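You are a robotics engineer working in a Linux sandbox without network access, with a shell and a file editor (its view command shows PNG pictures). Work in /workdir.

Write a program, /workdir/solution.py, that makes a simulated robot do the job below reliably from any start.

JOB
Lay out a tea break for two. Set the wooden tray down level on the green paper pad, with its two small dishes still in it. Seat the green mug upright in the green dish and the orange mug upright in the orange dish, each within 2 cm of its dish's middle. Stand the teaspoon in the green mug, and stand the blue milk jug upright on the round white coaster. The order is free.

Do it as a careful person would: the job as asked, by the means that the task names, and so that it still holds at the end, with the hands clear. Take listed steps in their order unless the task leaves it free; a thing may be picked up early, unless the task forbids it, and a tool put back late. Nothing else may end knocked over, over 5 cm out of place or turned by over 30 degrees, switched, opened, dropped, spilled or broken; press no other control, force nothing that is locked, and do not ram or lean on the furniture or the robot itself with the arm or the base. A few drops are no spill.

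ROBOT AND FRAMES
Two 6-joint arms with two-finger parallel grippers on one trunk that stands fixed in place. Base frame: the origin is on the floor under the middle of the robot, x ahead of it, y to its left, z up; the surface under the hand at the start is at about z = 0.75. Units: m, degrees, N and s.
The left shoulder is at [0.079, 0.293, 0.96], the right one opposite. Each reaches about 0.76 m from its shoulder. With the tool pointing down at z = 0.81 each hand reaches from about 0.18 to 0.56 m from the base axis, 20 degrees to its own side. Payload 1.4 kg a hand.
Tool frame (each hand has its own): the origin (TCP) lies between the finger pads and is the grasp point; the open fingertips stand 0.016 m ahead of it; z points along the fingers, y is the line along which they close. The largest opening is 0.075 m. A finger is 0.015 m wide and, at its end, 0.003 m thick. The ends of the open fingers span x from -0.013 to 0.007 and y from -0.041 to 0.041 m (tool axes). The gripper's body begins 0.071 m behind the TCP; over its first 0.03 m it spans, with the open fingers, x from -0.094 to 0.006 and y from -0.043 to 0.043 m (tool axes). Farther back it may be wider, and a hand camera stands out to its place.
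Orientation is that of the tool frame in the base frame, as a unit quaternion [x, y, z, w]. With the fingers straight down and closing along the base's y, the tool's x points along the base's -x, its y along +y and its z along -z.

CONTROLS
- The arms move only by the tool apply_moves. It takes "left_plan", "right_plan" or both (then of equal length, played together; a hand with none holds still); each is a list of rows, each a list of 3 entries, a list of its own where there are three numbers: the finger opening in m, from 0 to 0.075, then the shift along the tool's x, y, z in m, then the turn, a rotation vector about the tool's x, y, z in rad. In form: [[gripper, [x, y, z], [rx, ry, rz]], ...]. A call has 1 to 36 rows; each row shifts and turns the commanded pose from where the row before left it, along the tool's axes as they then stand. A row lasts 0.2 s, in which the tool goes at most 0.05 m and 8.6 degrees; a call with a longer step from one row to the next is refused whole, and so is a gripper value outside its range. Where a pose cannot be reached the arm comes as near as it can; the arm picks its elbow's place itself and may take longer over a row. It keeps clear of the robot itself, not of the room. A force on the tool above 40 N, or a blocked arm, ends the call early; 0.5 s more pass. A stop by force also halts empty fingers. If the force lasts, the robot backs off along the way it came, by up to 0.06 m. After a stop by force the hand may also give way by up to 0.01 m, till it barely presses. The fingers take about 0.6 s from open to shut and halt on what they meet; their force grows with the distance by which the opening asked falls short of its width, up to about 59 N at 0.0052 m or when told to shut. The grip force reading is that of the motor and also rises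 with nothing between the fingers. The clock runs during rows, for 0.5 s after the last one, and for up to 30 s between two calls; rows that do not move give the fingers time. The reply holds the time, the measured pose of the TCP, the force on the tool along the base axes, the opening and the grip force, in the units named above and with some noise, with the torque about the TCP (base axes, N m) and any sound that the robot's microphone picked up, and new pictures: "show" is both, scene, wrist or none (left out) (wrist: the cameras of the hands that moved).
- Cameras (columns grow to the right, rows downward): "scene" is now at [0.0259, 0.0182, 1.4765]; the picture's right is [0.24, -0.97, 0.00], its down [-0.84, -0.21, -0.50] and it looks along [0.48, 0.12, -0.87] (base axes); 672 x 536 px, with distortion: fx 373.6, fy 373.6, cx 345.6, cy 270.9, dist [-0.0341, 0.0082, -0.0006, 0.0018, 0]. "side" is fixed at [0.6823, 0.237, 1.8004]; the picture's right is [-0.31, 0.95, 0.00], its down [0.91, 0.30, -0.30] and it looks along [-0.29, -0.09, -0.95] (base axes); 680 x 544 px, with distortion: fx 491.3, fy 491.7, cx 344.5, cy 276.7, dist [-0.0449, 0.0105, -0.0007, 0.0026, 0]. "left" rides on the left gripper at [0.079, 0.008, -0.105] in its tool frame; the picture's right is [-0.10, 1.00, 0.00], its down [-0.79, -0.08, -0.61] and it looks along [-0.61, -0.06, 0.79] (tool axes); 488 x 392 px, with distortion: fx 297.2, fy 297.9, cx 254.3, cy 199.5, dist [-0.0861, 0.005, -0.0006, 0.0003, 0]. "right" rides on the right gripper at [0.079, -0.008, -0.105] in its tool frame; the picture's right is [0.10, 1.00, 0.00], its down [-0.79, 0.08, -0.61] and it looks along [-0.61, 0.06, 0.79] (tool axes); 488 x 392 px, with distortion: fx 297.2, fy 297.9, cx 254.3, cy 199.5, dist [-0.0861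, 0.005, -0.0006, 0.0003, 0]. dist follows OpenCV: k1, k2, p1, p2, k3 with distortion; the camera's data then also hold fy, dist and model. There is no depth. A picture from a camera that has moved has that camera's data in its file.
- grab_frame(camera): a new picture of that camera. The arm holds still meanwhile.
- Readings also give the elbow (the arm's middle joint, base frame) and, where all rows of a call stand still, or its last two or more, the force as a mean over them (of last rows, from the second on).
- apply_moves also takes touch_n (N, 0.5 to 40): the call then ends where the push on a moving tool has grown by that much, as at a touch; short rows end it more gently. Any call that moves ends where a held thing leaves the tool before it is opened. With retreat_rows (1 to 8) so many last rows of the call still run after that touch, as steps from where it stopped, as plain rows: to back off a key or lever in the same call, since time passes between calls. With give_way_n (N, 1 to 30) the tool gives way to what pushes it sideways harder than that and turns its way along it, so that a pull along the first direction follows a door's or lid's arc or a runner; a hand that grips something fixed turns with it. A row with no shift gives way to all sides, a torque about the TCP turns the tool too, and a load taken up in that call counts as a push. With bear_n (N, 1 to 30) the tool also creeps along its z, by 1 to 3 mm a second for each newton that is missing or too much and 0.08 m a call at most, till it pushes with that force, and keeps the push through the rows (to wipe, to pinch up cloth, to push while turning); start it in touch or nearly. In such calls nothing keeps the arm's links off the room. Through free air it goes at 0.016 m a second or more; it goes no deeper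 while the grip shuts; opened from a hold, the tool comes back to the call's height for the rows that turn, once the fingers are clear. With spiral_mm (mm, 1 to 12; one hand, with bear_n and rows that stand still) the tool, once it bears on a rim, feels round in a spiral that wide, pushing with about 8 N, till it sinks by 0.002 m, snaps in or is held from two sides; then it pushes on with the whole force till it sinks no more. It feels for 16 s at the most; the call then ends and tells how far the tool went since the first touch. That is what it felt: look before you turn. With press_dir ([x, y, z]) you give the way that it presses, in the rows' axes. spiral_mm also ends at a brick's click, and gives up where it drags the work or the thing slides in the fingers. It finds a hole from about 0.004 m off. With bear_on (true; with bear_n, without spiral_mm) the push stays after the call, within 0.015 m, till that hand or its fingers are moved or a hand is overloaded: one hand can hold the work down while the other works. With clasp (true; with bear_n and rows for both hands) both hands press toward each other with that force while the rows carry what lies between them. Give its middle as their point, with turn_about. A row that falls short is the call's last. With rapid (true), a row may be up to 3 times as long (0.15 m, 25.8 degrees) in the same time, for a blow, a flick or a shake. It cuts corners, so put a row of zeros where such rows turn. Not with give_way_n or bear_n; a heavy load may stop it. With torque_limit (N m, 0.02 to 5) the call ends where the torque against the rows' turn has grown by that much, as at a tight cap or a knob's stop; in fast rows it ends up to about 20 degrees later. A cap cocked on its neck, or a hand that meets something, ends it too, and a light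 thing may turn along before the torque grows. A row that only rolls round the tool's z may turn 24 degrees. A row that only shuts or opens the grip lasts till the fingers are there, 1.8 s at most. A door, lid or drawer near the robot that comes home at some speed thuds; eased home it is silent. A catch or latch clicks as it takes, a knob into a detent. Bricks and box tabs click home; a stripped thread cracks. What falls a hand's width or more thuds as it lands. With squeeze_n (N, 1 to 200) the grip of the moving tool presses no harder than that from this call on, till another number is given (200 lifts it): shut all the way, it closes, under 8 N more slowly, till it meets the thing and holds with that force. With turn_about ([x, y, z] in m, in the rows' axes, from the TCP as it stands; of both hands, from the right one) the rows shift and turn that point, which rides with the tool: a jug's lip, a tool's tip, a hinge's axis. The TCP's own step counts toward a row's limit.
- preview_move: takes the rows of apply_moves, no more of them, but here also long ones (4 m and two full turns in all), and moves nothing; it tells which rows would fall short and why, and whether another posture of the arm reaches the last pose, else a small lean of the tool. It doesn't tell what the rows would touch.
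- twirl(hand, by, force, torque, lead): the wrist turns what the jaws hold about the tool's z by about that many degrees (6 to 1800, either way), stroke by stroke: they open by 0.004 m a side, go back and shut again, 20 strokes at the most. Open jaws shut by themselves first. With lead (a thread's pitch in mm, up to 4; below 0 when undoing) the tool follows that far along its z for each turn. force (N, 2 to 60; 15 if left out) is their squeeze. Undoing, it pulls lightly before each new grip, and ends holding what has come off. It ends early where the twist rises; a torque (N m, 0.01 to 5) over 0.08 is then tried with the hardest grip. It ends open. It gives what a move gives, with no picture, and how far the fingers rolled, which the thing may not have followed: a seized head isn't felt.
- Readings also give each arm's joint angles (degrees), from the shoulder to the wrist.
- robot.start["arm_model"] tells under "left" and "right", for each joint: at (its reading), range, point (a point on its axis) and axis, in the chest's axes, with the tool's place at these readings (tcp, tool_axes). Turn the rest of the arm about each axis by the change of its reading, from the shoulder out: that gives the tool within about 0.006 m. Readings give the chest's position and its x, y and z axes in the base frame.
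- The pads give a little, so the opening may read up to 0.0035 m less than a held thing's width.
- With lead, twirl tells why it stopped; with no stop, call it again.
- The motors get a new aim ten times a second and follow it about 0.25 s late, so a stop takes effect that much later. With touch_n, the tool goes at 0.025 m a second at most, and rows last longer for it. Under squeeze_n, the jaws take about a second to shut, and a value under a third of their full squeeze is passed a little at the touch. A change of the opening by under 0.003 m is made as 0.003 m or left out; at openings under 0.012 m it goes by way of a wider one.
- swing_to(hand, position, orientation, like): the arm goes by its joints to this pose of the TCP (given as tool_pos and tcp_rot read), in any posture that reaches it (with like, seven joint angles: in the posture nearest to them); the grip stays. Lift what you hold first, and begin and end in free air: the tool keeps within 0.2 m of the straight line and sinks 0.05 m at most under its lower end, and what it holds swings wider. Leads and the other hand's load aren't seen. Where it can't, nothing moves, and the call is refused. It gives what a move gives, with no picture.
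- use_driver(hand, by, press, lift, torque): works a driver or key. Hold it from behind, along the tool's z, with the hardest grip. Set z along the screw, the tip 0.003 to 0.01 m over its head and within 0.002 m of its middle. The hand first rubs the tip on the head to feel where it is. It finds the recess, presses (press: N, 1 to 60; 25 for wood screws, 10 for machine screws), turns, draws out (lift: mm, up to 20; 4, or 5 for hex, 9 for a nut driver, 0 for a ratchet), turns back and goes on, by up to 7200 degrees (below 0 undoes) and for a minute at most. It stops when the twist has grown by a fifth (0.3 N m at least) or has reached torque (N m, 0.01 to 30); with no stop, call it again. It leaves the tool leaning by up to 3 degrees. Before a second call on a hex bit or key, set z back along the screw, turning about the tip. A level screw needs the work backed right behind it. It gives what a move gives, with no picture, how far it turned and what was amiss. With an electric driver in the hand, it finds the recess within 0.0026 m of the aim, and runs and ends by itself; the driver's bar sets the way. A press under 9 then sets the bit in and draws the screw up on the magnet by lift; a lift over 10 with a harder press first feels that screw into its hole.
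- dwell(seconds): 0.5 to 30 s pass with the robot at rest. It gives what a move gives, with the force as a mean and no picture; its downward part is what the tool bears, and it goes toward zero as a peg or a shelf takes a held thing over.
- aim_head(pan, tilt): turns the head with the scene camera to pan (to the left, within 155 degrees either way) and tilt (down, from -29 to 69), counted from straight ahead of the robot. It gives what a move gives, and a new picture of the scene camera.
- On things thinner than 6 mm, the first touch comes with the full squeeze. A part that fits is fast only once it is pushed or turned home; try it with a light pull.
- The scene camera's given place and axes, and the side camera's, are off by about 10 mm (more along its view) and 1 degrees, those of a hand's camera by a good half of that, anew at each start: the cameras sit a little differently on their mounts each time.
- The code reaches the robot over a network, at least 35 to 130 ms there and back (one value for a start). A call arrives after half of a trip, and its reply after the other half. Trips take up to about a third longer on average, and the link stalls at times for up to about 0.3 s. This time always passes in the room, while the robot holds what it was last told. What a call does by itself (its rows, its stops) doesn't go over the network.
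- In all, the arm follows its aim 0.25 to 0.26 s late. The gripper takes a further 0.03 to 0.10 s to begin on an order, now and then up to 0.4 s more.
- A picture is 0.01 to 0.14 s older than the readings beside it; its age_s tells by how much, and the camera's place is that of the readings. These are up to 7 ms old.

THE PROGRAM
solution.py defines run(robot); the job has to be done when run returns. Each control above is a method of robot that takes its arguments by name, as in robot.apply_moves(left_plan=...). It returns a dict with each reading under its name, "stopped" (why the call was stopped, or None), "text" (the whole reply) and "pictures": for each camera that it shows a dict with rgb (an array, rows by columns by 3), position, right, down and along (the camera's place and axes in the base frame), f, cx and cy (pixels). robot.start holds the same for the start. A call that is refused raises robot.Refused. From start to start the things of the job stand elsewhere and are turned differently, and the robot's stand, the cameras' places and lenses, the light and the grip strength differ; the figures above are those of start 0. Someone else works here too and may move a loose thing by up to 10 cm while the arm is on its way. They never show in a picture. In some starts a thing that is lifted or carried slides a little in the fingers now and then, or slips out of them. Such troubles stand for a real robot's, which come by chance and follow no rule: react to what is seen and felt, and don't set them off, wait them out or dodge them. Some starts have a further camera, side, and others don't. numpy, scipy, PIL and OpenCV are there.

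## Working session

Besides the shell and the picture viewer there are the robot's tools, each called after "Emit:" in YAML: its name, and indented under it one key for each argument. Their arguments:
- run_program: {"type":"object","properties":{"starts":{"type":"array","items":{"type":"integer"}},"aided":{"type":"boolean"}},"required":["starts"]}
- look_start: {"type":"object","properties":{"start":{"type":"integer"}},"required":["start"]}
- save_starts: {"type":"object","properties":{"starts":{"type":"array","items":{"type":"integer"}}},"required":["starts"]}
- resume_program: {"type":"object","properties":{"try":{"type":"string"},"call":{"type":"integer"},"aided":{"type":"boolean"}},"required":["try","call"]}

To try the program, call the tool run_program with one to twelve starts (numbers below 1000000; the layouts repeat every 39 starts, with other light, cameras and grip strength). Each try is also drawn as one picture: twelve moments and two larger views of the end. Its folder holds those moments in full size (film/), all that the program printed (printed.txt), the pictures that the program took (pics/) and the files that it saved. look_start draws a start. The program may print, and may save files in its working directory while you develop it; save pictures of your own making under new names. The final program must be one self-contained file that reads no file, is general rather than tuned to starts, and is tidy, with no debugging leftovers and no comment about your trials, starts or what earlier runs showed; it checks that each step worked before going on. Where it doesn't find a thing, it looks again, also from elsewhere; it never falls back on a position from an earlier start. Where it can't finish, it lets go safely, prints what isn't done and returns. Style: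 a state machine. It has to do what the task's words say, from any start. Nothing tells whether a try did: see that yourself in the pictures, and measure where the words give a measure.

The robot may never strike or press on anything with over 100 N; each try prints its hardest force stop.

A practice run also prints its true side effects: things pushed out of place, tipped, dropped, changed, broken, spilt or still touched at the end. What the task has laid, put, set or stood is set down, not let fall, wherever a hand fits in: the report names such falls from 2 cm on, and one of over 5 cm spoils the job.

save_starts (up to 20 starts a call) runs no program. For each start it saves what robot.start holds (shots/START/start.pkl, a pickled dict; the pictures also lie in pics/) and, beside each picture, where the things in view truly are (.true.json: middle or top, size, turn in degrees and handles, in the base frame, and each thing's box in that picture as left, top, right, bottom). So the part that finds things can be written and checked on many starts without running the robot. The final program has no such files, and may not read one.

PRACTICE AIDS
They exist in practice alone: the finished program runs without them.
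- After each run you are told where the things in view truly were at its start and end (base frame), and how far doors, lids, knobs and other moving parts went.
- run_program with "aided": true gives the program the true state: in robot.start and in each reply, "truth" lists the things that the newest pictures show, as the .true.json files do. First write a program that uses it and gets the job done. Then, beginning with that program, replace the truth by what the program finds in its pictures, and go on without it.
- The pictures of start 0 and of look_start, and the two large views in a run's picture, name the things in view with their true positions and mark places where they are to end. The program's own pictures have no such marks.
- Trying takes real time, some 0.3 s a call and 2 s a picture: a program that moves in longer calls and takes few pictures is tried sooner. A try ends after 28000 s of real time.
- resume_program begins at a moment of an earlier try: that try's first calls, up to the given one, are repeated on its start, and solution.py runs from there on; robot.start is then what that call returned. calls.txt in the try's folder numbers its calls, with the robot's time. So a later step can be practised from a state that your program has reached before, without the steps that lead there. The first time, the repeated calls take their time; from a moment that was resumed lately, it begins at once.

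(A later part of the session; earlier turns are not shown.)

Emit:
run_program:
  starts: [1036,1037,1038,1039,1040,1041,1042,1043,1045,1046,1047,1048]

```text
start 1036: the program ran to its end; ended at 306 s after 161 calls; force stops 0; side effects: none; picture: runs/027_start1036/film.png
truly, at the start (base frame, m): finished work tray middle [0.65, 0.074, 0.765], turned -90.0 degrees; paper pad middle [0.405, 0.074, 0.753], turned -170.0 degrees; mug middle [0.416, 0.445, 0.797], turned -90.0 degrees; clay trinket dish middle [0.635, 0.118, 0.764], turned -90.0 degrees; mug middle [0.396, -0.302, 0.797], turned -90.0 degrees; clay trinket dish middle [0.665, 0.03, 0.764], turned -90.0 degrees; teaspoon middle [0.556, -0.299, 0.757], turned -174.0 degrees; milk jug middle [0.554, 0.37, 0.8], turned 82.0 degrees; coaster blank middle [0.688, 0.281, 0.752], turned 10.0 degrees
truly, at the end (base frame, m): finished work tray middle [0.402, 0.071, 0.772], turned -84.0 degrees; paper pad middle [0.405, 0.074, 0.753], turned -169.0 degrees; mug middle [0.368, 0.108, 0.827], turned -172.0 degrees; clay trinket dish middle [0.382, 0.113, 0.771], turned -84.0 degrees; mug middle [0.434, 0.024, 0.827], turned -16.0 degrees; clay trinket dish middle [0.421, 0.029, 0.771], turned -84.0 degrees; teaspoon middle [0.398, 0.116, 0.847], turned -153.0 degrees; milk jug middle [0.707, 0.285, 0.805], turned 17.0 degrees; coaster blank middle [0.688, 0.281, 0.752], turned 10.0 degrees
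tries {'tray': 1, 'green mug': 2, 'orange mug': 1, 'jug': 1, 'spoon': 1} stops 0 t 306.5

start 1037: the program ran to its end; ended at 319 s after 165 calls; force stops 0; side effects: none; picture: runs/027_start1037/film.png
truly, at the start (base frame, m): finished work tray middle [0.65, -0.104, 0.765], turned -90.0 degrees; paper pad middle [0.394, -0.072, 0.753], turned -3.0 degrees; mug middle [0.433, 0.209, 0.797], turned -90.0 degrees; clay trinket dish middle [0.635, -0.06, 0.764], turned -90.0 degrees; mug middle [0.431, -0.457, 0.797], turned -90.0 degrees; clay trinket dish middle [0.665, -0.148, 0.764], turned -90.0 degrees; teaspoon middle [0.644, -0.4, 0.757], turned 164.0 degrees; milk jug middle [0.54, 0.154, 0.8], turned -76.0 degrees; coaster blank middle [0.706, 0.081, 0.752], turned -127.0 degrees
truly, at the end (base frame, m): finished work tray middle [0.392, -0.067, 0.772], turned -92.0 degrees; paper pad middle [0.394, -0.072, 0.753], turned -3.0 degrees; mug middle [0.366, -0.022, 0.827], turned 179.0 degrees; clay trinket dish middle [0.378, -0.023, 0.771], turned -92.0 degrees; mug middle [0.42, -0.116, 0.827], turned -28.0 degrees; clay trinket dish middle [0.405, -0.111, 0.771], turned -92.0 degrees; teaspoon middle [0.41, -0.026, 0.854], turned 163.0 degrees; milk jug middle [0.725, 0.069, 0.805], turned -37.0 degrees; coaster blank middle [0.706, 0.081, 0.752], turned -127.0 degrees
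tries {'tray': 1, 'green mug': 1, 'orange mug': 1, 'jug': 1, 'spoon': 3} stops 0 t 318.8

start 1038: the program ran to its end; ended at 264 s after 136 calls; force stops 0; side effects: none; picture: runs/027_start1038/film.png
truly, at the start (base frame, m): finished work tray middle [0.6, -0.198, 0.765], turned -90.0 degrees; paper pad middle [0.36, -0.185, 0.753], turned -166.0 degrees; mug middle [0.257, 0.132, 0.797], turned -90.0 degrees; clay trinket dish middle [0.585, -0.154, 0.764], turned -90.0 degrees; mug middle [0.328, -0.538, 0.797], turned -90.0 degrees; clay trinket dish middle [0.615, -0.242, 0.764], turned -90.0 degrees; teaspoon middle [0.385, -0.408, 0.757], turned 23.0 degrees; milk jug middle [0.413, 0.07, 0.8], turned -94.0 degrees; coaster blank middle [0.652, -0.011, 0.752], turned -47.0 degrees
truly, at the end (base frame, m): finished work tray middle [0.358, -0.181, 0.772], turned -76.0 degrees; paper pad middle [0.36, -0.185, 0.753], turned -166.0 degrees; mug middle [0.315, -0.141, 0.827], turned -176.0 degrees; clay trinket dish middle [0.332, -0.142, 0.771], turned -76.0 degrees; mug middle [0.397, -0.225, 0.827], turned -17.0 degrees; clay trinket dish middle [0.382, -0.22, 0.771], turned -76.0 degrees; teaspoon middle [0.352, -0.148, 0.85], turned 162.0 degrees; milk jug middle [0.667, -0.022, 0.805], turned -49.0 degrees; coaster blank middle [0.652, -0.011, 0.752], turned -47.0 degrees
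tries {'tray': 1, 'green mug': 1, 'orange mug': 1, 'jug': 1, 'spoon': 1} stops 0 t 264.1

start 1039: the program ran to its end; ended at 253 s after 131 calls; force stops 0; side effects: none; picture: runs/027_start1039/film.png
truly, at the start (base frame, m): finished work tray middle [0.55, -0.062, 0.765], turned -90.0 degrees; paper pad middle [0.323, -0.052, 0.753], turned -90.0 degrees; mug middle [0.312, 0.151, 0.797], turned -90.0 degrees; clay trinket dish middle [0.535, -0.018, 0.764], turned -90.0 degrees; mug middle [0.347, -0.274, 0.797], turned -90.0 degrees; clay trinket dish middle [0.565, -0.106, 0.764], turned -90.0 degrees; teaspoon middle [0.522, -0.208, 0.757], turned 9.0 degrees; milk jug middle [0.523, 0.276, 0.8], turned 93.0 degrees; coaster blank middle [0.732, 0.158, 0.752], turned -127.0 degrees
truly, at the end (base frame, m): finished work tray middle [0.333, -0.05, 0.772], turned -89.0 degrees; paper pad middle [0.322, -0.052, 0.753], turned -90.0 degrees; mug middle [0.32, 0.006, 0.827], turned 57.0 degrees; clay trinket dish middle [0.317, -0.006, 0.771], turned -89.0 degrees; mug middle [0.358, -0.106, 0.827], turned -66.0 degrees; clay trinket dish middle [0.348, -0.094, 0.771], turned -89.0 degrees; teaspoon middle [0.331, -0.013, 0.851], turned 178.0 degrees; milk jug middle [0.749, 0.169, 0.805], turned 19.0 degrees; coaster blank middle [0.732, 0.158, 0.752], turned -127.0 degrees
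tries {'tray': 1, 'green mug': 1, 'orange mug': 1, 'jug': 1, 'spoon': 1} stops 0 t 252.8

start 1040: the program ran to its end; ended at 291 s after 153 calls; force stops 0; side effects: none; picture: runs/027_start1040/film.png
truly, at the start (base frame, m): finished work tray middle [0.65, -0.063, 0.765], turned -90.0 degrees; paper pad middle [0.413, 0.087, 0.753], turned -1.0 degrees; mug middle [0.488, 0.309, 0.797], turned -90.0 degrees; clay trinket dish middle [0.635, -0.019, 0.764], turned -90.0 degrees; mug middle [0.358, -0.216, 0.797], turned -90.0 degrees; clay trinket dish middle [0.665, -0.107, 0.764], turned -90.0 degrees; teaspoon middle [0.546, -0.361, 0.757], turned -56.0 degrees; milk jug middle [0.652, 0.274, 0.8], turned 89.0 degrees; coaster blank middle [0.766, 0.117, 0.752], turned -65.0 degrees
truly, at the end (base frame, m): finished work tray middle [0.426, 0.093, 0.772], turned -90.0 degrees; paper pad middle [0.413, 0.087, 0.753], turned -1.0 degrees; mug middle [0.402, 0.138, 0.827], turned 179.0 degrees; clay trinket dish middle [0.412, 0.137, 0.771], turned -90.0 degrees; mug middle [0.437, 0.04, 0.827], turned -128.0 degrees; clay trinket dish middle [0.442, 0.049, 0.771], turned -90.0 degrees; teaspoon middle [0.444, 0.14, 0.852], turned 159.0 degrees; milk jug middle [0.788, 0.116, 0.805], turned 18.0 degrees; coaster blank middle [0.766, 0.117, 0.752], turned -65.0 degrees
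tries {'tray': 1, 'green mug': 1, 'orange mug': 1, 'jug': 1, 'spoon': 1} stops 0 t 291.3

start 1041: the program ran to its end; ended at 388 s after 191 calls; force stops 0; side effects: none; picture: runs/027_start1041/film.png
truly, at the start (base frame, m): finished work tray middle [0.744, -0.05, 0.765], turned -90.0 degrees; paper pad middle [0.497, -0.025, 0.753], turned 88.0 degrees; mug middle [0.529, 0.282, 0.797], turned -90.0 degrees; clay trinket dish middle [0.729, -0.006, 0.764], turned -90.0 degrees; mug middle [0.43, -0.228, 0.797], turned -90.0 degrees; clay trinket dish middle [0.759, -0.094, 0.764], turned -90.0 degrees; teaspoon middle [0.801, -0.271, 0.757], turned 131.0 degrees; milk jug middle [0.656, 0.387, 0.8], turned -61.0 degrees; coaster blank middle [0.752, 0.246, 0.752], turned -101.0 degrees
truly, at the end (base frame, m): finished work tray middle [0.506, -0.02, 0.772], turned -90.0 degrees; paper pad middle [0.497, -0.025, 0.753], turned 88.0 degrees; mug middle [0.479, 0.023, 0.827], turned -178.0 degrees; clay trinket dish middle [0.491, 0.023, 0.771], turned -90.0 degrees; mug middle [0.534, -0.068, 0.827], turned -18.0 degrees; clay trinket dish middle [0.52, -0.063, 0.771], turned -90.0 degrees; teaspoon middle [0.512, 0.039, 0.851], turned -119.0 degrees; milk jug middle [0.779, 0.238, 0.805], turned -21.0 degrees; coaster blank middle [0.752, 0.246, 0.752], turned -101.0 degrees
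tries {'tray': 1, 'green mug': 1, 'orange mug': 1, 'jug': 1, 'spoon': 4} stops 0 t 388.2

start 1042: the program ran to its end; ended at 299 s after 162 calls; force stops 0; side effects: none; picture: runs/027_start1042/film.png
truly, at the start (base frame, m): finished work tray middle [0.6, 0.028, 0.765], turned -90.0 degrees; paper pad middle [0.349, 0.002, 0.753], turned 164.0 degrees; mug middle [0.388, 0.381, 0.797], turned -90.0 degrees; clay trinket dish middle [0.585, 0.072, 0.764], turned -90.0 degrees; mug middle [0.344, -0.35, 0.797], turned -90.0 degrees; clay trinket dish middle [0.615, -0.016, 0.764], turned -90.0 degrees; teaspoon middle [0.609, -0.146, 0.757], turned 138.0 degrees; milk jug middle [0.564, 0.477, 0.8], turned -10.0 degrees; coaster blank middle [0.748, 0.294, 0.752], turned -1.0 degrees
truly, at the end (base frame, m): finished work tray middle [0.348, 0.005, 0.772], turned -110.0 degrees; paper pad middle [0.349, 0.002, 0.753], turned 164.0 degrees; mug middle [0.36, 0.061, 0.827], turned 37.0 degrees; clay trinket dish middle [0.35, 0.051, 0.771], turned -110.0 degrees; mug middle [0.353, -0.055, 0.827], turned -66.0 degrees; clay trinket dish middle [0.347, -0.041, 0.771], turned -110.0 degrees; teaspoon middle [0.355, 0.064, 0.848], turned -139.0 degrees; milk jug middle [0.769, 0.286, 0.805], turned -18.0 degrees; coaster blank middle [0.748, 0.294, 0.752], turned -1.0 degrees
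tries {'tray': 1, 'green mug': 1, 'orange mug': 1, 'jug': 1, 'spoon': 2} stops 0 t 299.2

start 1043: the program ran to its end; ended at 257 s after 133 calls; force stops 0; side effects: none; picture: runs/027_start1043/film.png
truly, at the start (base frame, m): finished work tray middle [0.6, -0.143, 0.765], turned -90.0 degrees; paper pad middle [0.373, -0.133, 0.753], turned -90.0 degrees; mug middle [0.332, 0.137, 0.797], turned -90.0 degrees; clay trinket dish middle [0.585, -0.099, 0.764], turned -90.0 degrees; mug middle [0.385, -0.491, 0.797], turned -90.0 degrees; clay trinket dish middle [0.615, -0.187, 0.764], turned -90.0 degrees; teaspoon middle [0.573, -0.331, 0.757], turned 8.0 degrees; milk jug middle [0.49, 0.182, 0.8], turned 84.0 degrees; coaster blank middle [0.614, 0.279, 0.752], turned 60.0 degrees
truly, at the end (base frame, m): finished work tray middle [0.384, -0.137, 0.772], turned -90.0 degrees; paper pad middle [0.373, -0.133, 0.753], turned -90.0 degrees; mug middle [0.372, -0.081, 0.827], turned 85.0 degrees; clay trinket dish middle [0.369, -0.094, 0.771], turned -91.0 degrees; mug middle [0.416, -0.186, 0.827], turned -28.0 degrees; clay trinket dish middle [0.398, -0.182, 0.771], turned -90.0 degrees; teaspoon middle [0.39, -0.118, 0.854], turned 144.0 degrees; milk jug middle [0.604, 0.281, 0.805], turned 169.0 degrees; coaster blank middle [0.614, 0.279, 0.752], turned 60.0 degrees
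tries {'tray': 1, 'green mug': 1, 'orange mug': 1, 'jug': 1, 'spoon': 1} stops 0 t 257.1

start 1045: the program ran to its end; ended at 292 s after 134 calls; force stops 0; side effects: milk jug tipped; picture: runs/027_start1045/film.png
truly, at the start (base frame, m): finished work tray middle [0.55, -0.03, 0.765], turned -90.0 degrees; paper pad middle [0.332, -0.059, 0.753], turned 178.0 degrees; mug middle [0.28, 0.179, 0.797], turned -90.0 degrees; clay trinket dish middle [0.535, 0.014, 0.764], turned -90.0 degrees; mug middle [0.346, -0.43, 0.797], turned -90.0 degrees; clay trinket dish middle [0.565, -0.074, 0.764], turned -90.0 degrees; teaspoon middle [0.533, -0.277, 0.757], turned 167.0 degrees; milk jug middle [0.479, 0.295, 0.8], turned 103.0 degrees; coaster blank middle [0.659, 0.3, 0.752], turned 128.0 degrees
truly, at the end (base frame, m): finished work tray middle [0.331, -0.063, 0.772], turned -91.0 degrees; paper pad middle [0.332, -0.059, 0.753], turned 178.0 degrees; mug middle [0.321, -0.008, 0.827], turned 62.0 degrees; clay trinket dish middle [0.316, -0.019, 0.771], turned -91.0 degrees; mug middle [0.358, -0.115, 0.827], turned -29.0 degrees; clay trinket dish middle [0.344, -0.107, 0.771], turned -94.0 degrees; teaspoon middle [0.322, -0.007, 0.849], turned -115.0 degrees; milk jug middle [0.559, 0.375, 0.779], turned -153.0 degrees; coaster blank middle [0.684, 0.3, 0.752], turned 124.0 degrees
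Not done: the jug is not in its place at the coaster (no hand can take it there).
tries {'tray': 1, 'green mug': 1, 'orange mug': 1, 'jug': 2, 'spoon': 1} stops 1 t 291.8

start 1046: the program ran to its end; ended at 263 s after 137 calls; force stops 0; side effects: none; picture: runs/027_start1046/film.png
truly, at the start (base frame, m): finished work tray middle [0.5, -0.09, 0.765], turned -90.0 degrees; paper pad middle [0.273, -0.08, 0.753], turned -90.0 degrees; mug middle [0.269, 0.147, 0.797], turned -90.0 degrees; clay trinket dish middle [0.485, -0.046, 0.764], turned -90.0 degrees; mug middle [0.308, -0.257, 0.797], turned -90.0 degrees; clay trinket dish middle [0.515, -0.134, 0.764], turned -90.0 degrees; teaspoon middle [0.507, -0.391, 0.757], turned -78.0 degrees; milk jug middle [0.38, 0.358, 0.8], turned 110.0 degrees; coaster blank middle [0.66, 0.204, 0.752], turned -81.0 degrees
truly, at the end (base frame, m): finished work tray middle [0.311, -0.077, 0.772], turned -90.0 degrees; paper pad middle [0.271, -0.08, 0.753], turned -90.0 degrees; mug middle [0.298, -0.017, 0.827], turned 56.0 degrees; clay trinket dish middle [0.297, -0.034, 0.771], turned -90.0 degrees; mug middle [0.32, -0.126, 0.827], turned -137.0 degrees; clay trinket dish middle [0.327, -0.121, 0.771], turned -90.0 degrees; teaspoon middle [0.288, -0.007, 0.852], turned -90.0 degrees; milk jug middle [0.645, 0.216, 0.805], turned 162.0 degrees; coaster blank middle [0.66, 0.204, 0.752], turned -81.0 degrees; bead spoon middle [0.46, 0.798, 0.757], turned 2.0 degrees
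tries {'tray': 1, 'green mug': 1, 'orange mug': 1, 'jug': 1, 'spoon': 1} stops 0 t 262.9

start 1047: the program ran to its end; ended at 290 s after 164 calls; force stops 0; side effects: none; picture: runs/027_start1047/film.png
truly, at the start (base frame, m): finished work tray middle [0.7, -0.192, 0.765], turned -90.0 degrees; paper pad middle [0.473, -0.182, 0.753], turned -90.0 degrees; mug middle [0.407, 0.062, 0.797], turned -90.0 degrees; clay trinket dish middle [0.685, -0.148, 0.764], turned -90.0 degrees; mug middle [0.392, -0.458, 0.797], turned -90.0 degrees; clay trinket dish middle [0.715, -0.236, 0.764], turned -90.0 degrees; teaspoon middle [0.569, -0.464, 0.757], turned 116.0 degrees; milk jug middle [0.555, 0.105, 0.8], turned 150.0 degrees; coaster blank middle [0.719, -0.003, 0.752], turned -83.0 degrees
truly, at the end (base frame, m): finished work tray middle [0.483, -0.179, 0.772], turned -89.0 degrees; paper pad middle [0.472, -0.182, 0.753], turned -90.0 degrees; mug middle [0.459, -0.133, 0.827], turned -176.0 degrees; clay trinket dish middle [0.468, -0.135, 0.771], turned -89.0 degrees; mug middle [0.511, -0.229, 0.827], turned -38.0 degrees; clay trinket dish middle [0.499, -0.222, 0.771], turned -89.0 degrees; teaspoon middle [0.493, -0.108, 0.855], turned -130.0 degrees; milk jug middle [0.695, 0.004, 0.805], turned 168.0 degrees; coaster blank middle [0.719, -0.003, 0.752], turned -83.0 degrees
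tries {'tray': 1, 'green mug': 1, 'orange mug': 1, 'jug': 1, 'spoon': 2} stops 0 t 290.3

start 1048: the program ran to its end; ended at 279 s after 147 calls; force stops 0; side effects: none; picture: runs/027_start1048/film.png
truly, at the start (base frame, m): finished work tray middle [0.469, -0.45, 0.765], turned -135.0 degrees; paper pad middle [0.291, -0.281, 0.753], turned -132.0 degrees; mug middle [0.397, -0.09, 0.797], turned -135.0 degrees; clay trinket dish middle [0.489, -0.409, 0.764], turned -135.0 degrees; mug middle [0.126, -0.559, 0.797], turned -135.0 degrees; clay trinket dish middle [0.448, -0.492, 0.764], turned -135.0 degrees; teaspoon middle [0.284, -0.559, 0.757], turned -152.0 degrees; milk jug middle [0.684, -0.031, 0.8], turned 98.0 degrees; coaster blank middle [0.746, -0.405, 0.752], turned 47.0 degrees
truly, at the end (base frame, m): finished work tray middle [0.306, -0.289, 0.772], turned -131.0 degrees; paper pad middle [0.291, -0.281, 0.753], turned -131.0 degrees; mug middle [0.333, -0.23, 0.827], turned 79.0 degrees; clay trinket dish middle [0.323, -0.246, 0.771], turned -131.0 degrees; mug middle [0.279, -0.329, 0.827], turned -174.0 degrees; clay trinket dish middle [0.289, -0.332, 0.771], turned -131.0 degrees; teaspoon middle [0.347, -0.257, 0.85], turned 148.0 degrees; milk jug middle [0.771, -0.396, 0.805], turned 30.0 degrees; coaster blank middle [0.746, -0.405, 0.752], turned 47.0 degrees
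tries {'tray': 1, 'green mug': 1, 'orange mug': 1, 'jug': 1, 'spoon': 2} stops 0 t 278.9
```

```bash
cd /workdir && sed -n '/approach.*jug/,/approach.*spoon/p' runs/027_start1045/notes.txt | cut -c1-150
```

```text
approach c79 t158 jug l [ 249  522 1019] gap28.1 cost0.2 tilt45
  L34le 
  L35le 
grasp c83 t167 jug l [483 297 862] gap74.5 off[ -4   1 -38   0   0   0]
  L36le 
lift c86 t173 jug l [492 274 834] gap61.6 off[0 0 0 0 0 0]
  L37le 
carry c88 t176 jug l [491 274 857] gap61.6
   STOPPED 89 stopped in row 13 (left hand): the held thing left the tool; the comma
recover c89 t180 jug l [642 294 882] gap0.0
back_off c89 t180 jug l [642 294 882] gap0.0 off[-30  -1 -35  -1  -3   1]
survey c92 t186 
  L38sc 
approach c94 t190 jug l [ 248  520 1018] gap74.9 cost4.3 tilt46
  L39le 
  L40le 
back_off c100 t211 jug l [571 436 814] gap74.9 off[  1  -7 -37   7   0   5]
survey c105 t226 
  L41sc 
approach c107 t231 spoon r [ 249 -522 1018] gap27.7 cost3.3 tilt9
```

View /workdir/runs/027_start1045/film.png

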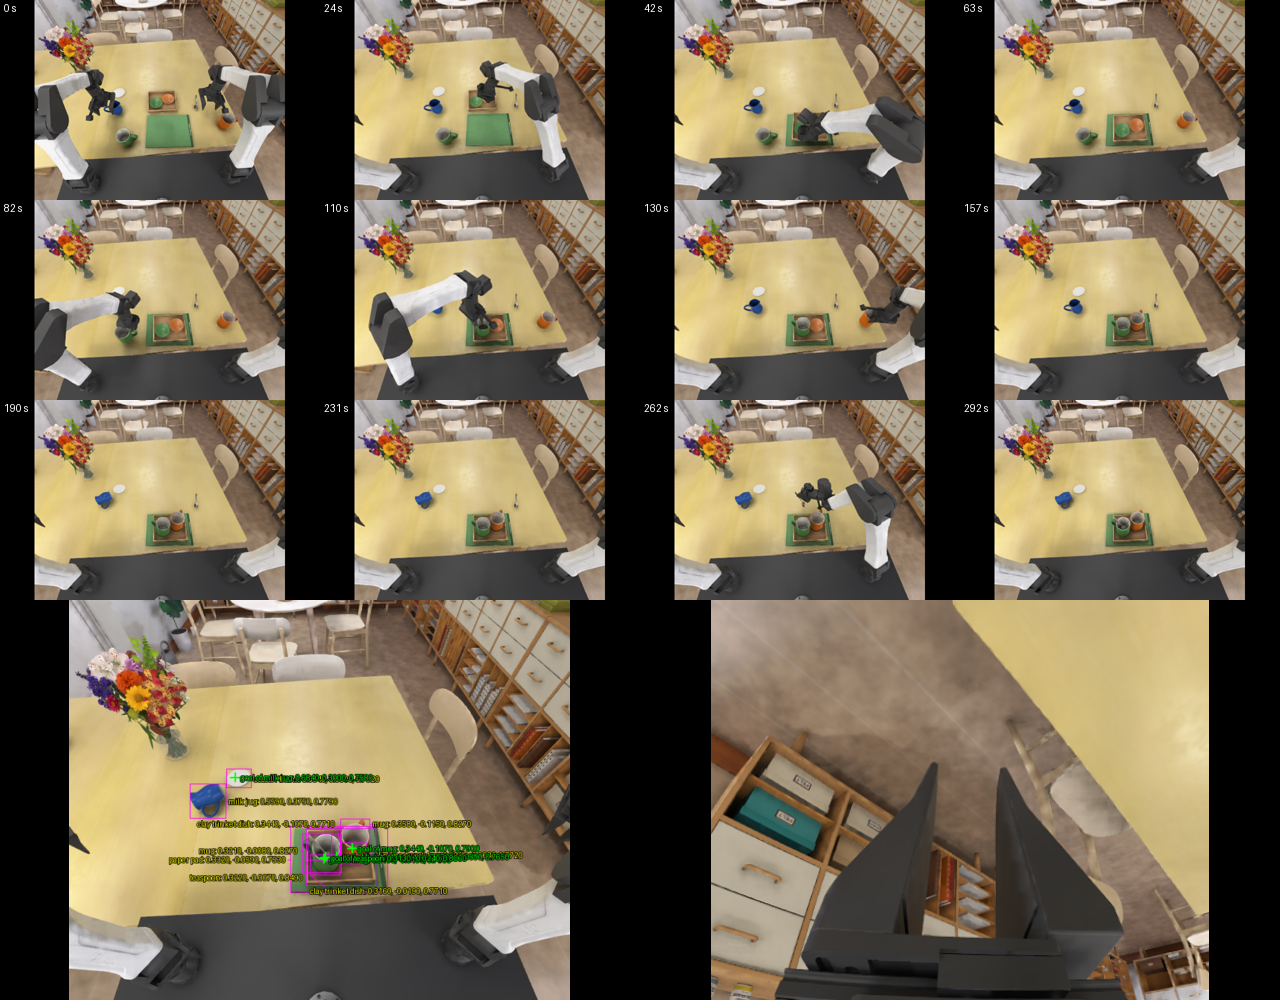

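```bash
cd /workdir && ls runs | tail -15 && wc -l prog/*.py && cat runs/027_start1045/notes.txt | tail -40
```

```text
026_start1035
026_start1044
026_start1051
027_start1036
027_start1037
027_start1038
027_start1039
027_start1040
027_start1041
027_start1042
027_start1043
027_start1045
027_start1046
027_start1047
027_start1048
   189 prog/a_geometry.py
   194 prog/b_things.py
   698 prog/c_scene.py
   445 prog/d_planner.py
   105 prog/e_arm.py
   316 prog/f_job.py
  1947 total
  L33sc 
approach c79 t158 jug l [ 249  522 1019] gap28.1 cost0.2 tilt45
  L34le 
  L35le 
grasp c83 t167 jug l [483 297 862] gap74.5 off[ -4   1 -38   0   0   0]
  L36le 
lift c86 t173 jug l [492 274 834] gap61.6 off[0 0 0 0 0 0]
  L37le 
carry c88 t176 jug l [491 274 857] gap61.6
   STOPPED 89 stopped in row 13 (left hand): the held thing left the tool; the comma
recover c89 t180 jug l [642 294 882] gap0.0
back_off c89 t180 jug l [642 294 882] gap0.0 off[-30  -1 -35  -1  -3   1]
survey c92 t186 
  L38sc 
approach c94 t190 jug l [ 248  520 1018] gap74.9 cost4.3 tilt46
  L39le 
  L40le 
back_off c100 t211 jug l [571 436 814] gap74.9 off[  1  -7 -37   7   0   5]
survey c105 t226 
  L41sc 
approach c107 t231 spoon r [ 249 -522 1018] gap27.7 cost3.3 tilt9
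  L42ri 
  L43ri 
grasp c111 t242 spoon r [ 569 -290  803] gap33.8 off[ -2  -1 -36   0   0  -1]
  L44ri 
lift c115 t250 spoon r [ 572 -293  765] gap7.2 off[-1  0  0  0  5  0]
  L45ri 
bring_near c118 t255 spoon r [ 571 -294  802] gap7.2
  L46ri 
carry c120 t262 spoon r [505 -10 883] gap7.2
  L47sc 
  L48ri 
  L49ri 
set_down c125 t272 spoon r [ 326   -8 1010] gap7.2
  L50ri 
let_go c128 t278 spoon r [329  -9 896] gap7.2 off[ 1 -1 -4]
  L51ri MISSING ['spoon']
survey c132 t284 
  L52sc MISSING []
finish c134 t291 
```

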